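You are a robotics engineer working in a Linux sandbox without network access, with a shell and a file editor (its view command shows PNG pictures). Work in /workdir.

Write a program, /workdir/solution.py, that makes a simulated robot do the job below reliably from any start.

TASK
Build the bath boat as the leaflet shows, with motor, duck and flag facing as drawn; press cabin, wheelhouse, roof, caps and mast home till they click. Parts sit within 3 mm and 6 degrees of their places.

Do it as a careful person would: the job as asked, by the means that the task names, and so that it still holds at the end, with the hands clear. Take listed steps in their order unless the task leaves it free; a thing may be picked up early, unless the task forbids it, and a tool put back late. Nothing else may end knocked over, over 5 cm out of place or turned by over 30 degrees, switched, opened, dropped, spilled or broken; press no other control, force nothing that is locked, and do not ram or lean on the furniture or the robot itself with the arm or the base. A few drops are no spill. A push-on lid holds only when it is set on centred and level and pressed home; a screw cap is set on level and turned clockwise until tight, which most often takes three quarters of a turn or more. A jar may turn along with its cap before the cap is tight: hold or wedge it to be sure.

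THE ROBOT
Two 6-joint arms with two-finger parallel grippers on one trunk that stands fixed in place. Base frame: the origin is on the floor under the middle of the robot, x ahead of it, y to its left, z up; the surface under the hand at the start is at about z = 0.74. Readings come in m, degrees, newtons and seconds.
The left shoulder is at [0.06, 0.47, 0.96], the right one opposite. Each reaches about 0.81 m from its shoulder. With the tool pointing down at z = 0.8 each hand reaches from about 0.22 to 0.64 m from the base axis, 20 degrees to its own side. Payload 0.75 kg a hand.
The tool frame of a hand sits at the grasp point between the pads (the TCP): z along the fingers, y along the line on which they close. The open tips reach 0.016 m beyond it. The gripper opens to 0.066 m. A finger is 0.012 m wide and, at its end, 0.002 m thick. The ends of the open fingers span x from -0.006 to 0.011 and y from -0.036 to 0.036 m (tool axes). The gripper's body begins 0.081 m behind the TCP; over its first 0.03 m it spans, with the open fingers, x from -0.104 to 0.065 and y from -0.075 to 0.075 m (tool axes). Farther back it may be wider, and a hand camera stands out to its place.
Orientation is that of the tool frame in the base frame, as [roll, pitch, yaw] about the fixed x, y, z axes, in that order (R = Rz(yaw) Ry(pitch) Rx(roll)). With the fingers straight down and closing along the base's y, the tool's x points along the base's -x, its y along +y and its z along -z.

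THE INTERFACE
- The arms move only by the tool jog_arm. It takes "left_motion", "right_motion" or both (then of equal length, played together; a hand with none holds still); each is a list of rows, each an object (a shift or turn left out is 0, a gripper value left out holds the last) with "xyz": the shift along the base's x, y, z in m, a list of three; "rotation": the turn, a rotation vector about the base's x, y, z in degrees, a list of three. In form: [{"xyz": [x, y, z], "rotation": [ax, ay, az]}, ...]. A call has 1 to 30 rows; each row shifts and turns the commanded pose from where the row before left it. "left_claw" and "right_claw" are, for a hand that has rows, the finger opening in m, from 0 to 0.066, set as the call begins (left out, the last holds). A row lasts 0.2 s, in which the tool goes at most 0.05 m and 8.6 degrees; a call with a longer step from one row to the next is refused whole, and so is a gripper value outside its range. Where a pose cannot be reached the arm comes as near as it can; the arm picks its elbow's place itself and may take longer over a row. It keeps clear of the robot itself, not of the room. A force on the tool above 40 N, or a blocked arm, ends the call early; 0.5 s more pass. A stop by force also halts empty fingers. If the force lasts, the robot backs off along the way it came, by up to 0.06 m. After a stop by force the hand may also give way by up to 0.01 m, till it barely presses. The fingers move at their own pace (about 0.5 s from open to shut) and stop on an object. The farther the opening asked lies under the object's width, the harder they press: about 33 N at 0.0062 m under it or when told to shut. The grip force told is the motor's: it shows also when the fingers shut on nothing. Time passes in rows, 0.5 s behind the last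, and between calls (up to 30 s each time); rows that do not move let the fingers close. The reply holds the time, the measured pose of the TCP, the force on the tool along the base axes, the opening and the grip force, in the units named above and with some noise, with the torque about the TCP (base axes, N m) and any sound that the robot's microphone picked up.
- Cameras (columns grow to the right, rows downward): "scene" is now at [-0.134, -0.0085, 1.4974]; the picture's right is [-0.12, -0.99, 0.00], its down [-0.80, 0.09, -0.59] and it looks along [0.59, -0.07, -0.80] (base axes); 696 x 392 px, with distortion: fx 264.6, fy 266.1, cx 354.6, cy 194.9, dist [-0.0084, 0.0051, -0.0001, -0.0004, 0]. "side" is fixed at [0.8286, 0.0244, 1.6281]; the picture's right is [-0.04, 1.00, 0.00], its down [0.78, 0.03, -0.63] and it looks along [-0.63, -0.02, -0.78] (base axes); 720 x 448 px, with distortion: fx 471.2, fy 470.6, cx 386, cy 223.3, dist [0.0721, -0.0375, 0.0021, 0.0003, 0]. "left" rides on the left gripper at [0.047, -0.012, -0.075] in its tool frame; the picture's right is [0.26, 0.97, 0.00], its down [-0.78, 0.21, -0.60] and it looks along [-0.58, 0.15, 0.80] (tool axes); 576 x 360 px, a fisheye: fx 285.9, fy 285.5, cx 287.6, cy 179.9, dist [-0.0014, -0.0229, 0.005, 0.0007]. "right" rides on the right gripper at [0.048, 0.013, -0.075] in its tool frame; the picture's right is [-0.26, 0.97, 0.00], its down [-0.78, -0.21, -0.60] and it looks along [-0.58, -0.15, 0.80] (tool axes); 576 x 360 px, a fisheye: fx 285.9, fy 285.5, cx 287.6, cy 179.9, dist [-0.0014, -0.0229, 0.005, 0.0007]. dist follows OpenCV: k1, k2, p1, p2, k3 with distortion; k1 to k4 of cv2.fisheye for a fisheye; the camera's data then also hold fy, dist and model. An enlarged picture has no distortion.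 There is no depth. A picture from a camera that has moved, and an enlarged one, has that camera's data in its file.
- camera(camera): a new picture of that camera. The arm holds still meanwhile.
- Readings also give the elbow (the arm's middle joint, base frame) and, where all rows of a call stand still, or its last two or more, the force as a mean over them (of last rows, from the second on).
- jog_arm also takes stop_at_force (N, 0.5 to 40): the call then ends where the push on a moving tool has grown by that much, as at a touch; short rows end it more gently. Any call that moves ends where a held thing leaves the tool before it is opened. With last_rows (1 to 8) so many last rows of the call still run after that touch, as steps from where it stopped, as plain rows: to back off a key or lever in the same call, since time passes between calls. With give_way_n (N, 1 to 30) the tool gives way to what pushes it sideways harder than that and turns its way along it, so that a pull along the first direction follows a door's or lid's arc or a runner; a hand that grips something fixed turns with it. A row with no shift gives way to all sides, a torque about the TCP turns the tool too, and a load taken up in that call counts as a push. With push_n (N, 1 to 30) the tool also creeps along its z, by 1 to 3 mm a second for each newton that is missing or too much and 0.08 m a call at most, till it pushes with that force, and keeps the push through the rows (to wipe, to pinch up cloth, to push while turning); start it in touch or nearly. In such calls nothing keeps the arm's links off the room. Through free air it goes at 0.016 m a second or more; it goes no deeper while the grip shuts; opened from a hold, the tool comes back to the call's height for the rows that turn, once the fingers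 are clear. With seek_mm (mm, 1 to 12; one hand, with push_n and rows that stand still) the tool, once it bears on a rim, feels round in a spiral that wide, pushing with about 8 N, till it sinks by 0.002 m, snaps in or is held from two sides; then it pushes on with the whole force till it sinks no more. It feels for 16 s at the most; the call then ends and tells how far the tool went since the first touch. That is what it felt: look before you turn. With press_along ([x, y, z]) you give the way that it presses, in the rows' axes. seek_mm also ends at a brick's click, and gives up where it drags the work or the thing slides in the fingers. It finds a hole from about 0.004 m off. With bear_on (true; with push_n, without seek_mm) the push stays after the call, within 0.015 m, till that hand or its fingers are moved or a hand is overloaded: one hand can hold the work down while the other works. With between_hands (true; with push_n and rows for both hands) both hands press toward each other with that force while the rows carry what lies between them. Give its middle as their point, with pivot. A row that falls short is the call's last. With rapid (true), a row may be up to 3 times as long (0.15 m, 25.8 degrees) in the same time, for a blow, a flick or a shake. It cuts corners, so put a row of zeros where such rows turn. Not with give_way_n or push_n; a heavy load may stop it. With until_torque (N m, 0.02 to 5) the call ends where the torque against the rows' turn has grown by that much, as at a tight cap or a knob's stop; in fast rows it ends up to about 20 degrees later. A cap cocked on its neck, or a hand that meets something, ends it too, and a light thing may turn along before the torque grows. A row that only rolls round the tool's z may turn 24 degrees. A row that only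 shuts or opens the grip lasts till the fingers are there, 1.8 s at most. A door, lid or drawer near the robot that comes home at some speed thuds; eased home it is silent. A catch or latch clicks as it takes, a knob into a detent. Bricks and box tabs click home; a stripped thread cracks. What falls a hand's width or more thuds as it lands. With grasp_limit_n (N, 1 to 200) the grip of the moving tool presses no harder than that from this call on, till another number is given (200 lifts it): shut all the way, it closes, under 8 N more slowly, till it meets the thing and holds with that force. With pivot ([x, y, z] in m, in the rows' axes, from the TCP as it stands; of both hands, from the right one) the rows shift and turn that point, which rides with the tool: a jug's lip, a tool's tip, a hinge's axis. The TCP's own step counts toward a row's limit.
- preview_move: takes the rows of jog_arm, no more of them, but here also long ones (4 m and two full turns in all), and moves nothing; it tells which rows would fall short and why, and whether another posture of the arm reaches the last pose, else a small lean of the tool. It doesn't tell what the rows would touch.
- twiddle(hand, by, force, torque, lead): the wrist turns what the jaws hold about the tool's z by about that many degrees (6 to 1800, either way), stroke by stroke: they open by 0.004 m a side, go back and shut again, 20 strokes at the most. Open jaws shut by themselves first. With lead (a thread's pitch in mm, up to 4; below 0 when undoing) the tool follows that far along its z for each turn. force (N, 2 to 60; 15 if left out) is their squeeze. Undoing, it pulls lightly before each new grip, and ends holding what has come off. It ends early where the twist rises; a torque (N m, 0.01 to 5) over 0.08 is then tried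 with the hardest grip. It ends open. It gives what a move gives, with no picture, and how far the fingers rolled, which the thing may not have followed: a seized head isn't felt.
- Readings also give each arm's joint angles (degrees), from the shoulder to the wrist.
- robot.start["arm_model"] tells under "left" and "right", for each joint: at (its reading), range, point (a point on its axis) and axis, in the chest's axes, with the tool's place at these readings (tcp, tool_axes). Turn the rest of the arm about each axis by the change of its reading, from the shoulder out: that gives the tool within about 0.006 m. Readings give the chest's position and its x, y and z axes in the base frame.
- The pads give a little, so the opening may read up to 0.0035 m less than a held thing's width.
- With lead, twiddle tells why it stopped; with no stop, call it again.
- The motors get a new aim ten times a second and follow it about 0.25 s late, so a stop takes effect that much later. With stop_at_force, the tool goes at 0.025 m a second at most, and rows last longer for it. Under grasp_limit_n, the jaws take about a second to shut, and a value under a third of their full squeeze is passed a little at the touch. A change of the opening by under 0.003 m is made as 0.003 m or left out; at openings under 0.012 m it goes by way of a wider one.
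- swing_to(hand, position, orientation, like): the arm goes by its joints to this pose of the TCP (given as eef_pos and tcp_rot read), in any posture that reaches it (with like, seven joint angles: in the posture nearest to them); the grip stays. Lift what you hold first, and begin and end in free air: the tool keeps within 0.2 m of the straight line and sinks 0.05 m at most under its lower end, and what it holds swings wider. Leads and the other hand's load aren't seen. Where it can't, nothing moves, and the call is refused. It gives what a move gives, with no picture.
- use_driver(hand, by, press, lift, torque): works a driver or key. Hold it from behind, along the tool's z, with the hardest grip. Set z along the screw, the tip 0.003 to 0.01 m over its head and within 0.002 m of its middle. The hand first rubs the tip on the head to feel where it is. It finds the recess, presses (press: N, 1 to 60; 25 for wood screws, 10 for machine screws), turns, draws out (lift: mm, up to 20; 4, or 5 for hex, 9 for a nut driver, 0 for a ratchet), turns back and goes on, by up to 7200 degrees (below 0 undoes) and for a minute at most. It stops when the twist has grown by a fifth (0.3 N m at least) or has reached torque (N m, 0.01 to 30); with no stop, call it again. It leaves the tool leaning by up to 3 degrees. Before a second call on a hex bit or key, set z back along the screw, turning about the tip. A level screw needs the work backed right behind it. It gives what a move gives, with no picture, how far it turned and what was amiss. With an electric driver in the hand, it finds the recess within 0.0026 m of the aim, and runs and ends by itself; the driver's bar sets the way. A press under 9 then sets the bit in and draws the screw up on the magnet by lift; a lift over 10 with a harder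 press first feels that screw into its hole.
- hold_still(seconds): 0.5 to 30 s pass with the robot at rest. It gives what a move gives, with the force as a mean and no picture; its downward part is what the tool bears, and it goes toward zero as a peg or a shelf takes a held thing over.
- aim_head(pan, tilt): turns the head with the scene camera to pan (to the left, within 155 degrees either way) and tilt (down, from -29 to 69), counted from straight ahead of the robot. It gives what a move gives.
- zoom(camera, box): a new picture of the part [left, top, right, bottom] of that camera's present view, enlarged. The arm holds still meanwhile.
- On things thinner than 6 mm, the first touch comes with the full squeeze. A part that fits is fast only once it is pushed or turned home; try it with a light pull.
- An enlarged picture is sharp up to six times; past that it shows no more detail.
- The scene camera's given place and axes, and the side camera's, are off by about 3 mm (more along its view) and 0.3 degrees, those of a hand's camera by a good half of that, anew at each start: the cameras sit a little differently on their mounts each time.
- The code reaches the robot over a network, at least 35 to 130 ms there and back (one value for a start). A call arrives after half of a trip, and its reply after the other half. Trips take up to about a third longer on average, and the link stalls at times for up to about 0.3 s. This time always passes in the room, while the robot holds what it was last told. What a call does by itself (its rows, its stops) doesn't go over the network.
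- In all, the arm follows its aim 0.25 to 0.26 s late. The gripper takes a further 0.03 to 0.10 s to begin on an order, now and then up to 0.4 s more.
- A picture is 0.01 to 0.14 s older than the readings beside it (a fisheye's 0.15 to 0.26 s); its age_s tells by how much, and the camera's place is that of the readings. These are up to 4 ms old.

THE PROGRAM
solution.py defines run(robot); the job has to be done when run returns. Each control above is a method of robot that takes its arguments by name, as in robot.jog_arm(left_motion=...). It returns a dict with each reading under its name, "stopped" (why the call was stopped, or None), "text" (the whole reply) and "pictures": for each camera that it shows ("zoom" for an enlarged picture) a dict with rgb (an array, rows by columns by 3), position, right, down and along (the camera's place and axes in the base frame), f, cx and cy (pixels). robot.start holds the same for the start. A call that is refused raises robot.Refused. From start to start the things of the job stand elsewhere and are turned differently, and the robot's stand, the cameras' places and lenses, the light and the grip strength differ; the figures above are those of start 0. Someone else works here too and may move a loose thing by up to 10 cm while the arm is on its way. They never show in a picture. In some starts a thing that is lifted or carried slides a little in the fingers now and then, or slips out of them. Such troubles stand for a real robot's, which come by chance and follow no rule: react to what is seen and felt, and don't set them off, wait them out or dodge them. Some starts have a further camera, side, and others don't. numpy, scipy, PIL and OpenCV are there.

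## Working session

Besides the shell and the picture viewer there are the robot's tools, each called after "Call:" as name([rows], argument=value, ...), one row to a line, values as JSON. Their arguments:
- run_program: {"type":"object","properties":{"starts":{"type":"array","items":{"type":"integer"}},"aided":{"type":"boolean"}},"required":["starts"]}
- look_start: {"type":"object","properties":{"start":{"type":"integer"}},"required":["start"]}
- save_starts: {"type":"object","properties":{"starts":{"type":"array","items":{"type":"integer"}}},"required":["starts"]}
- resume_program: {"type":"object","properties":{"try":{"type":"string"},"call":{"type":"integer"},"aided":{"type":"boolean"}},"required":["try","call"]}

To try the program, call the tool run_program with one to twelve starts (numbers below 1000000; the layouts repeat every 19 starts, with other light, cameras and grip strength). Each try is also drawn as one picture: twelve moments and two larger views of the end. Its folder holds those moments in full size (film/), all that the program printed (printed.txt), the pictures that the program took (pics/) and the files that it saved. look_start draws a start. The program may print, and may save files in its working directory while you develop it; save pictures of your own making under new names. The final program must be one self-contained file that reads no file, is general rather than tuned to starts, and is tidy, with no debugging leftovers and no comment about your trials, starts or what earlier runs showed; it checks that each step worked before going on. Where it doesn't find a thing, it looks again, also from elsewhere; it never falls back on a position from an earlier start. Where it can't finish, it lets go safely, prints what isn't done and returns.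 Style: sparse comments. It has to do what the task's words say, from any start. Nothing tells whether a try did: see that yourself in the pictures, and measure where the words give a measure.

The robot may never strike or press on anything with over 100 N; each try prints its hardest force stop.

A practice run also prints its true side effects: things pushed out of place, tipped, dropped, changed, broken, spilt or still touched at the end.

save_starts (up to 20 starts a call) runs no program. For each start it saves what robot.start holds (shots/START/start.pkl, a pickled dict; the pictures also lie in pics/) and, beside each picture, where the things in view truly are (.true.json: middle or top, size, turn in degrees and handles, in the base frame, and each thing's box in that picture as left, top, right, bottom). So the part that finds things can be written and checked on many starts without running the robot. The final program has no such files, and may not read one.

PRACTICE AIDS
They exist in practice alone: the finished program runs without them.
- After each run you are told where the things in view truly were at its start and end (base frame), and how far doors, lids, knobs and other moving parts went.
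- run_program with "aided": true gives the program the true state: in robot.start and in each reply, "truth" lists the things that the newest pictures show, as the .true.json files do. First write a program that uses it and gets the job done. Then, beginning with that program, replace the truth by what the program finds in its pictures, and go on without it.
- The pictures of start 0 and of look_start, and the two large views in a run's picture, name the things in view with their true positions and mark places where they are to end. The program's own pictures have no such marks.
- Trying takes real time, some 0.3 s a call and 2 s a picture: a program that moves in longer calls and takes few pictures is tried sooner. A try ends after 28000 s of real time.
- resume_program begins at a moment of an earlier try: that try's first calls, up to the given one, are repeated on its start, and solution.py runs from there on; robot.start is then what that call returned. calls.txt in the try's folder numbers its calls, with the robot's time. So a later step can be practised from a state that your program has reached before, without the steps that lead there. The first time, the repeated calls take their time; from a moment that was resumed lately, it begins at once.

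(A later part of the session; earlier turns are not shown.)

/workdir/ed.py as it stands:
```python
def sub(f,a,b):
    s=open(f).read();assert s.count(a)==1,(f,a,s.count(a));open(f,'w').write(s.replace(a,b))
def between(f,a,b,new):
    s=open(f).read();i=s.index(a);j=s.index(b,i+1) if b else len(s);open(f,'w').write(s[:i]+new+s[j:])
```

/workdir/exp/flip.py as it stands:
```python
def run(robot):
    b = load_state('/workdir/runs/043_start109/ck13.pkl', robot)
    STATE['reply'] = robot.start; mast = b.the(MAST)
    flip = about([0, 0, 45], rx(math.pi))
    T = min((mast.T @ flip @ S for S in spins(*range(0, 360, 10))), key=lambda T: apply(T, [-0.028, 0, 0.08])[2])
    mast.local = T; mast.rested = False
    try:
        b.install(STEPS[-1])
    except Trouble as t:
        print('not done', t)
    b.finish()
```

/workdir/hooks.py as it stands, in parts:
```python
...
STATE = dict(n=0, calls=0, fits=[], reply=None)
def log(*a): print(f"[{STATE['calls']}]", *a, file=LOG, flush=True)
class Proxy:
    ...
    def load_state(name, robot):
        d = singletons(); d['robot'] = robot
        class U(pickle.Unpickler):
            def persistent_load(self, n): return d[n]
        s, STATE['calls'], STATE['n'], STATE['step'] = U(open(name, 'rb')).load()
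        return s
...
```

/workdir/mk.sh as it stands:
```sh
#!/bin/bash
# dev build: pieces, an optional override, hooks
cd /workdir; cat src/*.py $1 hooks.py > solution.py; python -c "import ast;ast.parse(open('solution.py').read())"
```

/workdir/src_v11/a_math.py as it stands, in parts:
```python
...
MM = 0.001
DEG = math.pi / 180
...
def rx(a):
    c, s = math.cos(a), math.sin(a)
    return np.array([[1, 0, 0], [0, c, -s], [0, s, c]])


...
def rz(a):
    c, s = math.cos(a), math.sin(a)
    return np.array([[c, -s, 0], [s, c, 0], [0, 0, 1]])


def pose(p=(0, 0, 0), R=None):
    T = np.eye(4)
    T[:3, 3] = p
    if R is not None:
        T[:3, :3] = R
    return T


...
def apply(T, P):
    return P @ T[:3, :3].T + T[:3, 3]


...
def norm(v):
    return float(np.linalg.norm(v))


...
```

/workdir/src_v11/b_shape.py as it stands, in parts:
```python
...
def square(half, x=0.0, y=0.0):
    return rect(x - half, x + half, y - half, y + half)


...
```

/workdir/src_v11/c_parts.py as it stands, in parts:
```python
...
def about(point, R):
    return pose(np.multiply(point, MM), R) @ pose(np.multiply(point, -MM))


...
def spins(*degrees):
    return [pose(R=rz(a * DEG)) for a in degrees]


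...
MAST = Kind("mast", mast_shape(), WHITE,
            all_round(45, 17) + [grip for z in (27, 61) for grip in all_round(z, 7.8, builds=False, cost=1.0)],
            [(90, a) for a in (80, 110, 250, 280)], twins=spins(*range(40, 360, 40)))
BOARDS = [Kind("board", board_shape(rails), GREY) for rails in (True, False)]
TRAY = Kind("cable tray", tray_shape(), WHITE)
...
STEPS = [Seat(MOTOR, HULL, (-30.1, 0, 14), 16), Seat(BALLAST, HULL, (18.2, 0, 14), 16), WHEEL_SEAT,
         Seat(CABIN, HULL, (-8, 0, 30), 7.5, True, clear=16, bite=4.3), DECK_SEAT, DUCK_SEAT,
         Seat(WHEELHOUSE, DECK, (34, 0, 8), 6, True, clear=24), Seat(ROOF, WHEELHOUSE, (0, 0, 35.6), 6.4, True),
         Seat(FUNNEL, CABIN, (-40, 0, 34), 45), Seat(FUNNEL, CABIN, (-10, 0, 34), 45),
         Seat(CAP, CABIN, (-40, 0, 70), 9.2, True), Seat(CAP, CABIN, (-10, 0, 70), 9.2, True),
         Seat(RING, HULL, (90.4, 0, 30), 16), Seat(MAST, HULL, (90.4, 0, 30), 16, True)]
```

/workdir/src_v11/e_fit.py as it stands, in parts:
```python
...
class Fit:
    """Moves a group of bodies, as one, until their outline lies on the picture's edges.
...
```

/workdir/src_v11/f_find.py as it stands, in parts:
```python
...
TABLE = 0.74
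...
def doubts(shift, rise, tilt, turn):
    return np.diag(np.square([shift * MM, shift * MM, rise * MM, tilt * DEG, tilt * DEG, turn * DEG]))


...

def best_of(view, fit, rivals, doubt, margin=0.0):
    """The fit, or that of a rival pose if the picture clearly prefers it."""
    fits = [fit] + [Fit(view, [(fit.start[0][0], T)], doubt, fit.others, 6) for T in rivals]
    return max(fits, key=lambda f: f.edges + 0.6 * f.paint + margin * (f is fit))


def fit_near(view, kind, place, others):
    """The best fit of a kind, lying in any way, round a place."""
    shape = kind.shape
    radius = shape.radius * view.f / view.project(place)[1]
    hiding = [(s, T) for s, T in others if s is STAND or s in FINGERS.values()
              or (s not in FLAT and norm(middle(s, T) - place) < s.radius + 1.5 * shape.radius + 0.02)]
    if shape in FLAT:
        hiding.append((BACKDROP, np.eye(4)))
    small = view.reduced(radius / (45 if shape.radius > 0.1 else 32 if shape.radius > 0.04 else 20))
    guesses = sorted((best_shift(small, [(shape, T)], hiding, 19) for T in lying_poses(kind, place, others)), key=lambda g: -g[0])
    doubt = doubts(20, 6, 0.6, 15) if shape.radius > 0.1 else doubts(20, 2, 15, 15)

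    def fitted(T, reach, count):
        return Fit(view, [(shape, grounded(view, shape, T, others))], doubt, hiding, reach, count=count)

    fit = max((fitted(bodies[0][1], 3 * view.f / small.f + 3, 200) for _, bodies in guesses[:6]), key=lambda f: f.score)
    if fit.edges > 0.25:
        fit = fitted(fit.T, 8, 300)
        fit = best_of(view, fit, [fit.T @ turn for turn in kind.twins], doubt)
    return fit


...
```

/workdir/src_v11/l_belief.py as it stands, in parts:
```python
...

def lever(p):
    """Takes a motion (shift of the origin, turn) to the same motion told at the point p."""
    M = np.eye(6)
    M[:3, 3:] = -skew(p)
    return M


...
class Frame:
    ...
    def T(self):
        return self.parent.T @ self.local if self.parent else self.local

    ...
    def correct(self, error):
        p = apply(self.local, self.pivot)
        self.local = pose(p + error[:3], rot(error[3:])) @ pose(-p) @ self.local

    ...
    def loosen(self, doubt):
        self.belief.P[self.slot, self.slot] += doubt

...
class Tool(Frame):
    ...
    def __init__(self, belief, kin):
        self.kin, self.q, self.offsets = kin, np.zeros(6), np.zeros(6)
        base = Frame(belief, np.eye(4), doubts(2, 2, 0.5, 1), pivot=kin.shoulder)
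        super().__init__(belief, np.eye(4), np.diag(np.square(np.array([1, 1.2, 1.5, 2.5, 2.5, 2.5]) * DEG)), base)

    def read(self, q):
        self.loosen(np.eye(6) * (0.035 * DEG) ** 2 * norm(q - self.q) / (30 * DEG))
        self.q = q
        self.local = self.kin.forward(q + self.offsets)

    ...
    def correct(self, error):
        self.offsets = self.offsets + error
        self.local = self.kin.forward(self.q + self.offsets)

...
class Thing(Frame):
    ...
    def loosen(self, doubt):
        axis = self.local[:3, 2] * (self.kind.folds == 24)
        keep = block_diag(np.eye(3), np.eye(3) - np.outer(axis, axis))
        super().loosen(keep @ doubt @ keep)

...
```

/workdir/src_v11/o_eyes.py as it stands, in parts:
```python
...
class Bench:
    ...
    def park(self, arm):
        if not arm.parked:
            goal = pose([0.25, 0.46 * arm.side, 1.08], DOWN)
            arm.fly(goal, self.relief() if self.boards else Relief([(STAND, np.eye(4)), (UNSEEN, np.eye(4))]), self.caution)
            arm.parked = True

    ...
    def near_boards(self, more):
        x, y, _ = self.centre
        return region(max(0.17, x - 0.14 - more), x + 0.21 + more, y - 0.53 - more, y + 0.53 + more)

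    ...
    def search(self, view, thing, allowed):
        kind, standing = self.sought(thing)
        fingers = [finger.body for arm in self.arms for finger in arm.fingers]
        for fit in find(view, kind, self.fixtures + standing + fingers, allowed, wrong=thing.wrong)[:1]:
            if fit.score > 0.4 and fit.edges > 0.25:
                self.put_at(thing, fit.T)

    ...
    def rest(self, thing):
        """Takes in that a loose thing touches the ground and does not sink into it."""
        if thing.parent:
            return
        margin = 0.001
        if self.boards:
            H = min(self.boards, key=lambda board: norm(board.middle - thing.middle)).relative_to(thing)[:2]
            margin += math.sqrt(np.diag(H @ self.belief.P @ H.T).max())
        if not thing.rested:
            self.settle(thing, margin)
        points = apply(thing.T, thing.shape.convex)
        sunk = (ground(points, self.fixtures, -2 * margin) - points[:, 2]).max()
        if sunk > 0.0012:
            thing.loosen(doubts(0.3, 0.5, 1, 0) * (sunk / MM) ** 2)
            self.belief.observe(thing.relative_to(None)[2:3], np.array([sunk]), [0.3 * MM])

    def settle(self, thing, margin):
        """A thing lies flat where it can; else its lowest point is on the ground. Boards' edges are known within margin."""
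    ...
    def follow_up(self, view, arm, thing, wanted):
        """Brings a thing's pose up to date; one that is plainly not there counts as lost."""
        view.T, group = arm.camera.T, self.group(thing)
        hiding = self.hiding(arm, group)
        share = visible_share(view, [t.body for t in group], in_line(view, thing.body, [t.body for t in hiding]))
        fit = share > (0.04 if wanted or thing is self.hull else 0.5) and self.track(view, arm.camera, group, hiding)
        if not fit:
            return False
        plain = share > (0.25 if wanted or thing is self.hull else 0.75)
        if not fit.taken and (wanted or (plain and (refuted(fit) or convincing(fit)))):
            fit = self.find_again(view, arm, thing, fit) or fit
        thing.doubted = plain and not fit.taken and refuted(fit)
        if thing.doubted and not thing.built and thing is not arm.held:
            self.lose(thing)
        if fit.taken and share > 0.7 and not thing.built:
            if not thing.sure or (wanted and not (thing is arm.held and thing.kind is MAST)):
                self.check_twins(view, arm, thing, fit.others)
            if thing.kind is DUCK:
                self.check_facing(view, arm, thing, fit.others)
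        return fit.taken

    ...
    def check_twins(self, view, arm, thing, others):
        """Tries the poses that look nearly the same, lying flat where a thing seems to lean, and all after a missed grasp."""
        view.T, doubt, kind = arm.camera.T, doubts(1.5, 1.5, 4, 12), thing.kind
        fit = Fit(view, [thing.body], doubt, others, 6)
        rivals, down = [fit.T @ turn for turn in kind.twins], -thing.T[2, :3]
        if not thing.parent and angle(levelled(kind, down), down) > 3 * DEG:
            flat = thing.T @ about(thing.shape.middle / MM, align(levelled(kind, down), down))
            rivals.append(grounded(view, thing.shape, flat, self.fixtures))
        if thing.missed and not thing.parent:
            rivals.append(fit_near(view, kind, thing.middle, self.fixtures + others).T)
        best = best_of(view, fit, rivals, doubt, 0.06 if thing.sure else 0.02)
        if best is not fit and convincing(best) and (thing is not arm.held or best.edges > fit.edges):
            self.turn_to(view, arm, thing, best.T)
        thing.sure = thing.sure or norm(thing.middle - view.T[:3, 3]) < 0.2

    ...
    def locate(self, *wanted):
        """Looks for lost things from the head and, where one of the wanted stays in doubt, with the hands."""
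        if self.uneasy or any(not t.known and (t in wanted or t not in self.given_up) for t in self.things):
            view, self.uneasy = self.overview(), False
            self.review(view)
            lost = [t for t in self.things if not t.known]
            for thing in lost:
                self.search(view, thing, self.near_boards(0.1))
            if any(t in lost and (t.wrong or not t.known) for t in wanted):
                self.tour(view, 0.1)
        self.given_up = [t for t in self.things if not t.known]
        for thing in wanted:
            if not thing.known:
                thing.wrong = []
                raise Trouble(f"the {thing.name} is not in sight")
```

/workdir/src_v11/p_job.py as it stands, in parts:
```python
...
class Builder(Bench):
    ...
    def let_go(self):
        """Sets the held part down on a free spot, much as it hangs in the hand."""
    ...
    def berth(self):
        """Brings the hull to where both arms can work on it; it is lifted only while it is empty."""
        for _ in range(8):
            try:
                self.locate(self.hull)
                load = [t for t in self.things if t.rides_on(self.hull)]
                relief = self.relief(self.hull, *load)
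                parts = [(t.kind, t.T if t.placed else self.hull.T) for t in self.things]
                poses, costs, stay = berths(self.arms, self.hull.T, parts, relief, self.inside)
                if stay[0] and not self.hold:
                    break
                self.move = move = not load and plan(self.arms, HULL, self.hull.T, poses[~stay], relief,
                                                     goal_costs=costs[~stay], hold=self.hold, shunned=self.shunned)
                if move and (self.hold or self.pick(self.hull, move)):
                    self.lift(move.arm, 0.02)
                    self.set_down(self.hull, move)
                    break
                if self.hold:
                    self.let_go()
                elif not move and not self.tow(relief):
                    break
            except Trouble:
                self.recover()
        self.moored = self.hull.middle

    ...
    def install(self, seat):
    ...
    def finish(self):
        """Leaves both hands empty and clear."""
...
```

```bash
cd /workdir && python3 - <<'E'
from ed import *
sub('src/c_parts.py','''[(90, a) for a in (80, 110, 250, 280)], twins=spins(*range(40, 360, 40)))''',
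'''[(90, a) for a in (80, 110, 250, 280)],
            twins=[about([0, 0, 45], rx(a * DEG) @ rz(b * DEG)) for a in (0, 180) for b in range(0, 360, 40)][1:])''')
between('src/f_find.py','def best_of(','def fit_near(','''def best_of(view, fit, rivals, doubt, margin=0.0):
    """The fit, or that of a rival pose if the picture clearly prefers it; reaching through the table counts against a pose."""
    shape = fit.start[0][0]

    def merit(f):
        through = max(0.0, TABLE - 0.004 - apply(f.T, shape.convex)[:, 2].min())
        return f.edges + 0.6 * f.paint + margin * (f is fit) - 40 * through

    return max([fit] + [Fit(view, [(shape, T)], doubt, fit.others, 6) for T in rivals], key=merit)


''')
sub('src/o_eyes.py','''        rivals, down = [fit.T @ turn for turn in kind.twins], -thing.T[2, :3]
''','''        same_way_up, down = kind is MAST and thing.parent, -thing.T[2, :3]
        rivals = [fit.T @ turn for turn in kind.twins if turn[2, 2] > 0 or not same_way_up]
''')
sub('src/o_eyes.py','''np.array([sunk]), [0.3 * MM])
''','''np.array([sunk]), [0.3 * MM])
            thing.loosen(doubts(0, max(0.0, sunk / MM - 3), 0, 0))
''')
sub('src/o_eyes.py','''            lost = [t for t in self.things if not t.known]
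            for thing in lost:
                self.search(view, thing, self.near_boards(0.1))
            if any(t in lost and (t.wrong or not t.known) for t in wanted):
''','''            lost, berth = [t for t in self.things if not t.known], self.hull.middle
            for thing in lost:
                self.search(view, thing, self.near_boards(0.1))
            misled = self.hull in lost and self.hull.known and norm(self.hull.middle - berth) < 0.012
            for arm in self.arms if misled else ():
                arm.tool.loosen(JOINT_DOUBT)
            if misled or any(t in lost and (t.wrong or not t.known) for t in wanted):
''')
sub('src/o_eyes.py','''        """Looks for lost things from the head and, where one of the wanted stays in doubt, with the hands."""
''','''        """Looks for lost things from the head and, where one of the wanted stays in doubt, with the hands.

        A boat that is found just where it was lost shows that the hands are not where they are believed to be."""
''')
sub('src/l_belief.py','''np.diag(np.square(np.array([1, 1.2, 1.5, 2.5, 2.5, 2.5]) * DEG)), base)''','''JOINT_DOUBT, base)''')
sub('src/l_belief.py','''where

def lever(p):''','''where

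JOINT_DOUBT = np.diag(np.square(np.array([1, 1.2, 1.5, 2.5, 2.5, 2.5]) * DEG))


def lever(p):''')
sub('src/p_job.py','''                if self.hold:
                    self.let_go()
                for arm in self.arms:
                    self.park(arm)''','''                if self.hold:
                    self.locate()
                    self.let_go()
                for arm in self.arms:
                    self.park(arm)''')
E
grep -n "def about" -A4 src/a_math.py; ./mk.sh exp/flip.py
```

```text
(no output)
```

Call:
resume_program(try="043_start109", call=734)

```text
start 109: the program ran to its end; ended at 1419 s after 86 calls; force stops 0; side effects: none; picture: runs/046_start109/film.png
truly, at the start (base frame, m): toy boat hull middle [0.407, -0.09, 0.763], turned 78.0 degrees; ballast weight middle [0.436, 0.375, 0.751], turned 2.0 degrees; clockwork motor middle [0.467, 0.266, 0.763], turned -89.0 degrees; paddle wheel middle [0.391, 0.115, 0.775], turned -2.0 degrees; upper deck middle [0.228, 0.257, 0.759], turned -89.0 degrees; duck captain middle [0.281, 0.157, 0.761], turned 89.0 degrees; boat funnel middle [0.352, -0.263, 0.766], turned 60.0 degrees; boat funnel middle [0.449, -0.497, 0.766], turned 45.0 degrees; toy life ring middle [0.328, -0.512, 0.752], turned 28.0 degrees; boat cabin middle [0.318, 0.259, 0.787], turned -89.0 degrees; wheelhouse middle [0.324, 0.093, 0.765], turned -57.0 degrees; wheelhouse roof middle [0.264, -0.322, 0.755], turned -67.0 degrees; funnel cap middle [0.377, -0.308, 0.754], turned -172.0 degrees; funnel cap middle [0.405, -0.261, 0.754], turned 6.0 degrees; flag mast middle [0.457, -0.354, 0.751], turned 164.0 degrees; boat parts board middle [0.324, 0.214, 0.747], turned -89.0 degrees
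truly, at the end (base frame, m): toy boat hull middle [0.331, -0.018, 0.763], turned -11.0 degrees; paddle wheel middle [0.222, 0.005, 0.774], turned -11.0 degrees; upper deck middle [0.324, -0.016, 0.807], turned -11.0 degrees; duck captain middle [0.359, -0.022, 0.824], turned -13.0 degrees; boat funnel middle [0.284, -0.008, 0.822], turned -43.0 degrees; boat funnel middle [0.314, -0.014, 0.822], turned 165.0 degrees; toy life ring middle [0.42, -0.035, 0.775], turned -56.0 degrees; boat cabin middle [0.324, -0.016, 0.81], turned -11.0 degrees; wheelhouse middle [0.358, -0.022, 0.825], turned 169.0 degrees; wheelhouse roof middle [0.358, -0.022, 0.848], turned 169.0 degrees; funnel cap middle [0.314, -0.014, 0.847], turned -109.0 degrees; funnel cap middle [0.285, -0.008, 0.847], turned -72.0 degrees; flag mast middle [0.411, -0.033, 0.816], turned -11.0 degrees; boat trim board middle [0.33, -0.385, 0.752], turned -90.0 degrees; yellow plug middle [0.524, -0.459, 0.754], turned -90.0 degrees; red plug middle [0.524, -0.501, 0.754], turned -90.0 degrees
done 1 calls 820 looks 132 real 202s cpu 8s
```

```bash
cd /workdir && d=$(ls -d runs/04[5-9]_start109 | tail -1); echo $d; grep -E "= mast|TROUBLE|turn_to|BAD|PUT|LOSE|search" $d/log.txt | cut -c1-150 | head -50
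```

```text
runs/046_start109
[739]     turn_to mast [-25.2, -86.8, -5.5] [50.5, -4.1, -171.3]
[739]     = mast at [0.4546, -0.3569, 0.7503] yaw 163.9 tilt 89.7 sd [0.3, 0.3, 0.8] [0.7, 1.0, 0.3]
[743]     = mast at [0.4554, -0.3572, 0.7515] yaw 163.5 tilt 90.3 sd [0.3, 0.3, 0.7] [0.7, 1.1, 0.3]
[747]     = mast at [0.4553, -0.3572, 0.7518] yaw 163.6 tilt 90.2 sd [0.2, 0.2, 0.5] [0.5, 0.8, 0.2]
[755] PUT mast
[759]     = mast at [0.429, -0.0297, 0.8609] yaw -146.6 tilt 0.1 sd [0.2, 0.5, 0.2] [0.4, 0.3, 0.9]
[762]     = mast at [0.4291, -0.0317, 0.8473] yaw -146.4 tilt 1.3 sd [0.2, 0.4, 0.2] [0.3, 0.3, 0.9]
[765]     = mast at [0.4252, -0.0355, 0.8373] yaw -147.1 tilt 0.2 sd [0.2, 0.4, 0.2] [0.3, 0.3, 0.9]
[774]     = mast at [0.4246, -0.0336, 0.8181] yaw -147.2 tilt 1.0 sd [0.3, 0.6, 0.3] [0.7, 0.3, 1.1]
[774] PUT done, snapped False
[778]     = mast at [0.4244, -0.034, 0.818] yaw -148.6 tilt 0.2 sd [0.3, 0.3, 0.5] [0.3, 0.2, 0.4]
[782]     = mast at [0.4243, -0.0341, 0.818] yaw -148.5 tilt 0.3 sd [0.2, 0.2, 0.4] [0.2, 0.2, 0.3]
[791] PUT mast
[795]     = mast at [0.4099, -0.0349, 0.8485] yaw -11.7 tilt 1.2 sd [0.3, 0.2, 0.4] [0.3, 0.3, 0.4]
[798]     = mast at [0.4058, -0.0351, 0.8355] yaw -11.5 tilt 1.9 sd [0.3, 0.2, 0.4] [0.3, 0.3, 0.4]
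[801]     = mast at [0.4069, -0.0361, 0.8315] yaw -11.6 tilt 1.9 sd [0.3, 0.2, 0.4] [0.3, 0.3, 0.4]
[809]     = mast at [0.4084, -0.0359, 0.8175] yaw -11.8 tilt 0.7 sd [0.3, 0.3, 0.5] [0.3, 0.3, 0.4]
[818]     = mast at [0.4083, -0.0357, 0.816] yaw -10.8 tilt 0.7 sd [0.3, 0.3, 0.5] [0.3, 0.3, 0.4]
[818] PUT done, snapped True
```

```bash
cd /workdir && cat > exp/miscal.py <<'E'
_grasped = Builder.grasped
def grasped(self, part, move):
    _grasped(self, part, move)
    if not STATE.get('spoilt'):
        STATE['spoilt'] = True
        z = move.arm.tool.T[:3, 3].copy()
        move.arm.tool.correct(np.array([0, -3.0, 1.0, 0, 2.0, 0]) * DEG)
        log('SPOILT', (move.arm.tool.T[:3, 3] - z) / MM)
Builder.grasped = grasped
def run(robot):
    b = load_state('/workdir/runs/043_start109/ck13.pkl', robot)
    STATE['reply'] = robot.start
    try:
        b.install(STEPS[-1])
    except Trouble as t:
        print('not done', t)
    b.finish()
E
./mk.sh exp/miscal.py
```

```text
(no output)
```

Call:
resume_program(try="043_start109", call=734)

```text
start 109: the program ran to its end; ended at 1583 s after 180 calls; force stops 0; side effects: none; picture: runs/047_start109/film.png
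truly, at the start (base frame, m): toy boat hull middle [0.407, -0.09, 0.763], turned 78.0 degrees; ballast weight middle [0.436, 0.375, 0.751], turned 2.0 degrees; clockwork motor middle [0.467, 0.266, 0.763], turned -89.0 degrees; paddle wheel middle [0.391, 0.115, 0.775], turned -2.0 degrees; upper deck middle [0.228, 0.257, 0.759], turned -89.0 degrees; duck captain middle [0.281, 0.157, 0.761], turned 89.0 degrees; boat funnel middle [0.352, -0.263, 0.766], turned 60.0 degrees; boat funnel middle [0.449, -0.497, 0.766], turned 45.0 degrees; toy life ring middle [0.328, -0.512, 0.752], turned 28.0 degrees; boat cabin middle [0.318, 0.259, 0.787], turned -89.0 degrees; wheelhouse middle [0.324, 0.093, 0.765], turned -57.0 degrees; wheelhouse roof middle [0.264, -0.322, 0.755], turned -67.0 degrees; funnel cap middle [0.377, -0.308, 0.754], turned -172.0 degrees; funnel cap middle [0.405, -0.261, 0.754], turned 6.0 degrees; flag mast middle [0.457, -0.354, 0.751], turned 164.0 degrees; boat parts board middle [0.324, 0.214, 0.747], turned -89.0 degrees
truly, at the end (base frame, m): toy boat hull middle [0.33, -0.019, 0.763], turned -12.0 degrees; paddle wheel middle [0.222, 0.006, 0.774], turned -12.0 degrees; upper deck middle [0.323, -0.017, 0.807], turned -12.0 degrees; duck captain middle [0.357, -0.023, 0.824], turned -13.0 degrees; boat funnel middle [0.283, -0.009, 0.822], turned -44.0 degrees; boat funnel middle [0.313, -0.015, 0.822], turned 164.0 degrees; toy life ring middle [0.419, -0.037, 0.775], turned -57.0 degrees; boat cabin middle [0.323, -0.017, 0.81], turned -12.0 degrees; wheelhouse middle [0.356, -0.024, 0.825], turned 168.0 degrees; wheelhouse roof middle [0.356, -0.024, 0.848], turned 169.0 degrees; funnel cap middle [0.313, -0.015, 0.847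], turned -110.0 degrees; funnel cap middle [0.284, -0.009, 0.847], turned -73.0 degrees; flag mast middle [0.409, -0.035, 0.816], turned -12.0 degrees; boat trim board middle [0.33, -0.385, 0.752], turned -90.0 degrees; yellow plug middle [0.524, -0.459, 0.754], turned -90.0 degrees; yellow plug middle [0.524, -0.417, 0.754], turned -90.0 degrees
done 1 calls 914 looks 145 real 593s cpu 15s
```

```bash
cd /workdir && d=$(ls -d runs/04[5-9]_start109 | tail -1); echo $d; grep -E "SPOILT|= mast|TROUBLE|turn_to|fit hull|BAD|PUT|LOSE|search" $d/log.txt | cut -c1-150 | head -60
```

```text
runs/047_start109
[738]     = mast at [0.456, -0.3565, 0.7525] yaw 163.7 tilt 90.1 sd [0.3, 0.3, 0.8] [0.7, 1.1, 0.3]
[742]     = mast at [0.456, -0.3565, 0.7526] yaw 163.5 tilt 90.3 sd [0.3, 0.3, 0.7] [0.7, 1.2, 0.3]
[746]     = mast at [0.4559, -0.3564, 0.7527] yaw 163.5 tilt 90.2 sd [0.2, 0.2, 0.5] [0.5, 0.8, 0.2]
[750] SPOILT [-1.71 -1.05 22.61]
[752] PUT mast
[756]     fit hull         BAD e0.03 p-2.2 n300 m1 [0.1, 0.7, 1.0] [0.2, -0.1, 0.0]
[756]     fit hull         BAD e0.06 p-0.4 n300 m13 [-3.4, 16.0, 1.8] [0.1, -0.3, 6.0]
[756]     fit hull         BAD e0.09 p-0.9 n268 m5 [3.4, 40.4, 0.5] [0.1, 0.0, -7.0]
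[756]     fit deck         BAD e0.03 p-2.4 n300 m1 [0.3, 0.3, 1.1] [0.1, -0.0, 0.0]
[756]     = mast at [0.4282, -0.03, 0.8591] yaw -146.1 tilt 1.0 sd [0.2, 0.5, 0.2] [0.4, 0.3, 1.0]
[759]     fit hull         BAD e0.01 p-1.9 n300 m1 [1.2, 0.1, 0.7] [0.1, -0.1, -0.1]
[759]     fit hull         BAD e0.06 p0.1 n300 m18 [-5.8, 18.0, 2.0] [0.3, -0.4, 7.3]
[759]     fit hull         BAD e0.11 p-0.6 n229 m7 [4.0, 44.4, 1.2] [0.3, -0.0, -7.9]
[759]     fit deck         BAD e0.02 p-2.4 n300 m1 [0.1, 0.4, -0.5] [0.0, 0.0, 0.0]
[759]     = mast at [0.4274, -0.0314, 0.8506] yaw -146.8 tilt 0.7 sd [0.2, 0.4, 0.2] [0.3, 0.3, 0.9]
[762]     fit hull         BAD e0.01 p-1.9 n300 m0 [-0.1, -0.0, -0.2] [-0.0, 0.0, 0.0]
[762]     fit hull         BAD e0.08 p-0.4 n300 m16 [-0.2, 22.6, 0.8] [0.2, -0.1, 4.6]
[762]     fit hull         BAD e0.08 p-0.7 n244 m7 [4.8, 44.3, -0.9] [-0.2, 0.4, -5.4]
[762]     fit deck         BAD e0.03 p-2.4 n300 m2 [0.4, 0.2, 1.6] [0.1, -0.0, 0.0]
[762]     = mast at [0.4281, -0.0303, 0.8508] yaw -147.2 tilt 1.1 sd [0.2, 0.4, 0.2] [0.3, 0.3, 0.9]
[772]     fit hull         BAD e0.01 p-2.0 n300 m1 [1.4, -0.1, 0.5] [0.0, -0.1, -0.0]
[772]     fit hull         BAD e0.09 p-0.7 n300 m13 [-0.2, 17.3, 1.2] [0.1, -0.2, 6.1]
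[772]     fit hull         BAD e0.06 p-0.2 n199 m6 [3.8, 44.7, 0.6] [-0.0, 0.0, -10.8]
[772]     fit deck         BAD e0.04 p-2.4 n300 m3 [-1.2, 1.1, 1.3] [0.1, -0.0, -0.3]
[772]     = mast at [0.427, -0.0307, 0.8507] yaw -147.2 tilt 2.0 sd [0.2, 0.4, 0.2] [0.4, 0.3, 1.0]
[782]     fit hull         BAD e0.02 p-2.0 n300 m8 [2.1, -2.3, -1.8] [-0.2, 0.1, -1.1]
[782]     fit hull         BAD e0.10 p-0.6 n300 m15 [-0.1, 17.9, 2.4] [0.4, -0.1, 6.3]
[782]     fit hull         BAD e0.09 p-0.4 n262 m5 [2.4, 35.7, 1.5] [0.1, -0.2, -4.1]
[782]     fit deck         BAD e0.03 p-2.3 n300 m5 [-3.3, -1.3, -1.5] [-0.2, 0.1, -0.4]
[782]     = mast at [0.4286, -0.0322, 0.8508] yaw -148.1 tilt 1.4 sd [0.2, 0.4, 0.2] [0.4, 0.3, 1.0]
[792]     fit hull         BAD e0.02 p-1.7 n300 m8 [2.6, -2.9, -1.6] [-0.2, 0.1, -1.1]
[792]     fit hull         BAD e0.09 p-0.4 n300 m15 [-0.2, 18.7, 2.0] [0.3, -0.0, 6.5]
[792]     fit hull         BAD e0.08 p-0.4 n300 m2 [0.2, 18.5, 0.6] [-0.0, -0.2, 7.5]
[792]     fit deck         BAD e0.04 p-2.3 n300 m5 [-3.2, -1.4, -1.2] [-0.2, 0.2, -1.6]
[792]     = mast at [0.4275, -0.0326, 0.8514] yaw -146.2 tilt 3.4 sd [0.2, 0.4, 0.2] [0.4, 0.3, 0.9]
[792] TROUBLE the mast has slid in the fingers
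[793] PUT mast
[797]     fit hull         BAD e0.04 p-2.0 n281 m3 [-0.3, -2.4, 0.1] [-0.0, 0.0, 0.7]
[797]     fit hull         BAD e0.07 p-0.5 n286 m14 [-15.5, 11.7, 1.6] [0.1, -0.2, 5.3]
[797]     fit hull         BAD e0.08 p-0.7 n284 m3 [-15.2, 17.9, 1.3] [0.1, -0.2, 3.4]
[797]     fit deck         BAD e0.03 p-1.9 n300 m7 [1.6, 3.9, 2.0] [0.2, -0.1, -0.3]
[797]     fit deck         BAD e0.03 p-1.9 n300 m6 [-1.2, 4.1, 2.5] [0.3, -0.2, -0.0]
[797]     = mast at [0.4267, -0.0291, 0.8614] yaw -131.6 tilt 0.4 sd [0.2, 0.4, 0.2] [0.3, 0.3, 0.8]
[800]     fit hull         BAD e0.03 p-2.0 n267 m2 [-0.4, 1.7, 1.0] [0.1, -0.1, 0.6]
[800]     fit hull         BAD e0.07 p-0.8 n268 m10 [-10.3, 14.1, 0.5] [0.1, -0.2, 4.1]
[800]     fit hull         BAD e0.06 p-1.0 n293 m2 [-10.5, 13.0, -1.4] [-0.0, -0.0, 6.3]
[800] LOSE hull
[800]     fit deck         BAD e0.03 p-2.0 n300 m4 [2.0, 3.1, 1.2] [0.1, -0.1, 0.0]
[800]     fit deck         BAD e0.04 p-2.1 n300 m2 [-0.3, 2.8, -0.4] [-0.2, 0.1, 2.4]
[800]     = mast at [0.4267, -0.0286, 0.8509] yaw -132.3 tilt 0.5 sd [0.2, 0.4, 0.2] [0.3, 0.3, 0.8]
[800] TROUBLE the boat has moved
[820]   search hull True [0.33, -0.026, 0.763] tilt 0
[824]     fit hull         ok  e0.49 p1.6 n300 m0 [-0.2, 0.1, 0.3] [-0.1, 0.1, -0.0]
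[828]     fit hull         ok  e0.51 p1.2 n300 m0 [-0.3, -0.2, -0.2] [-0.0, 0.1, -0.1]
[839]     fit hull         ok  e0.45 p1.4 n259 m1 [0.4, -0.6, 0.2] [-0.1, -0.2, 0.2]
[839] PUT mast
[844]     fit hull         ok  e0.48 p1.1 n300 m0 [0.1, 2.2, -0.6] [-0.2, -0.1, -0.8]
[844]     = mast at [0.4297, -0.0394, 0.8371] yaw -150.3 tilt 2.2 sd [0.2, 0.4, 0.2] [0.4, 0.3, 0.8]
[847]     fit hull         ok  e0.49 p1.2 n300 m2 [0.2, -0.2, 0.2] [0.1, 0.3, 0.2]
[847]     = mast at [0.4207, -0.038, 0.848] yaw -149.6 tilt 1.4 sd [0.2, 0.4, 0.2] [0.3, 0.3, 0.8]
```

```bash
cd /workdir && python3 - <<'E'
import glob,re,collections
tot=0; rows=[]
for r in sorted(glob.glob('runs/0*')):
    n=int(r[5:8])
    if n<29 or n in (44,45,46,47): continue
    try: L=open(r+'/log.txt').read()
    except: continue
    for blk in L.split('LOOK ')[1:]:
        f=re.findall(r'fit hull +(ok |BAD) e([\d.]+) p(-?[\d.]+) n(\d+)',blk)
        if not f: continue
        tot+=1
        if all(x[0]=='BAD' for x in f):
            rows.append((r[5:],blk.split('\n')[0][:44],f[0][1:],len(f),'LOSE hull' in blk))
print(tot,len(rows))
print(collections.Counter((float(x[2][0])<0.12,float(x[2][1])<-0.8,x[4]) for x in rows))
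for x in rows:
    if float(x[2][0])<0.12 and float(x[2][1])<-0.8: print(x)
E
```

```text
4571 38
Counter({(False, False, False): 31, (True, False, True): 4, (True, True, True): 3})
('031_start48', "11 r ['hull']", ('0.03', '-3.7', '300'), 3, True)
('035_start70', "11 r ['hull']", ('0.06', '-3.9', '300'), 3, True)
('038_start82', "11 l ['hull']", ('0.01', '-1.8', '300'), 3, True)
```

```bash
cd /workdir && python3 - <<'E'
from ed import *
sub('src/o_eyes.py','''        plain = share > (0.25 if wanted or thing is self.hull else 0.75)
''','''        plain = share > (0.25 if wanted or thing is self.hull else 0.75)
        plain |= thing is self.hull and fit.length >= 150 and fit.edges < 0.1
''')
E
cp -r src src_v12; ./mk.sh
```

```text
(no output)
```

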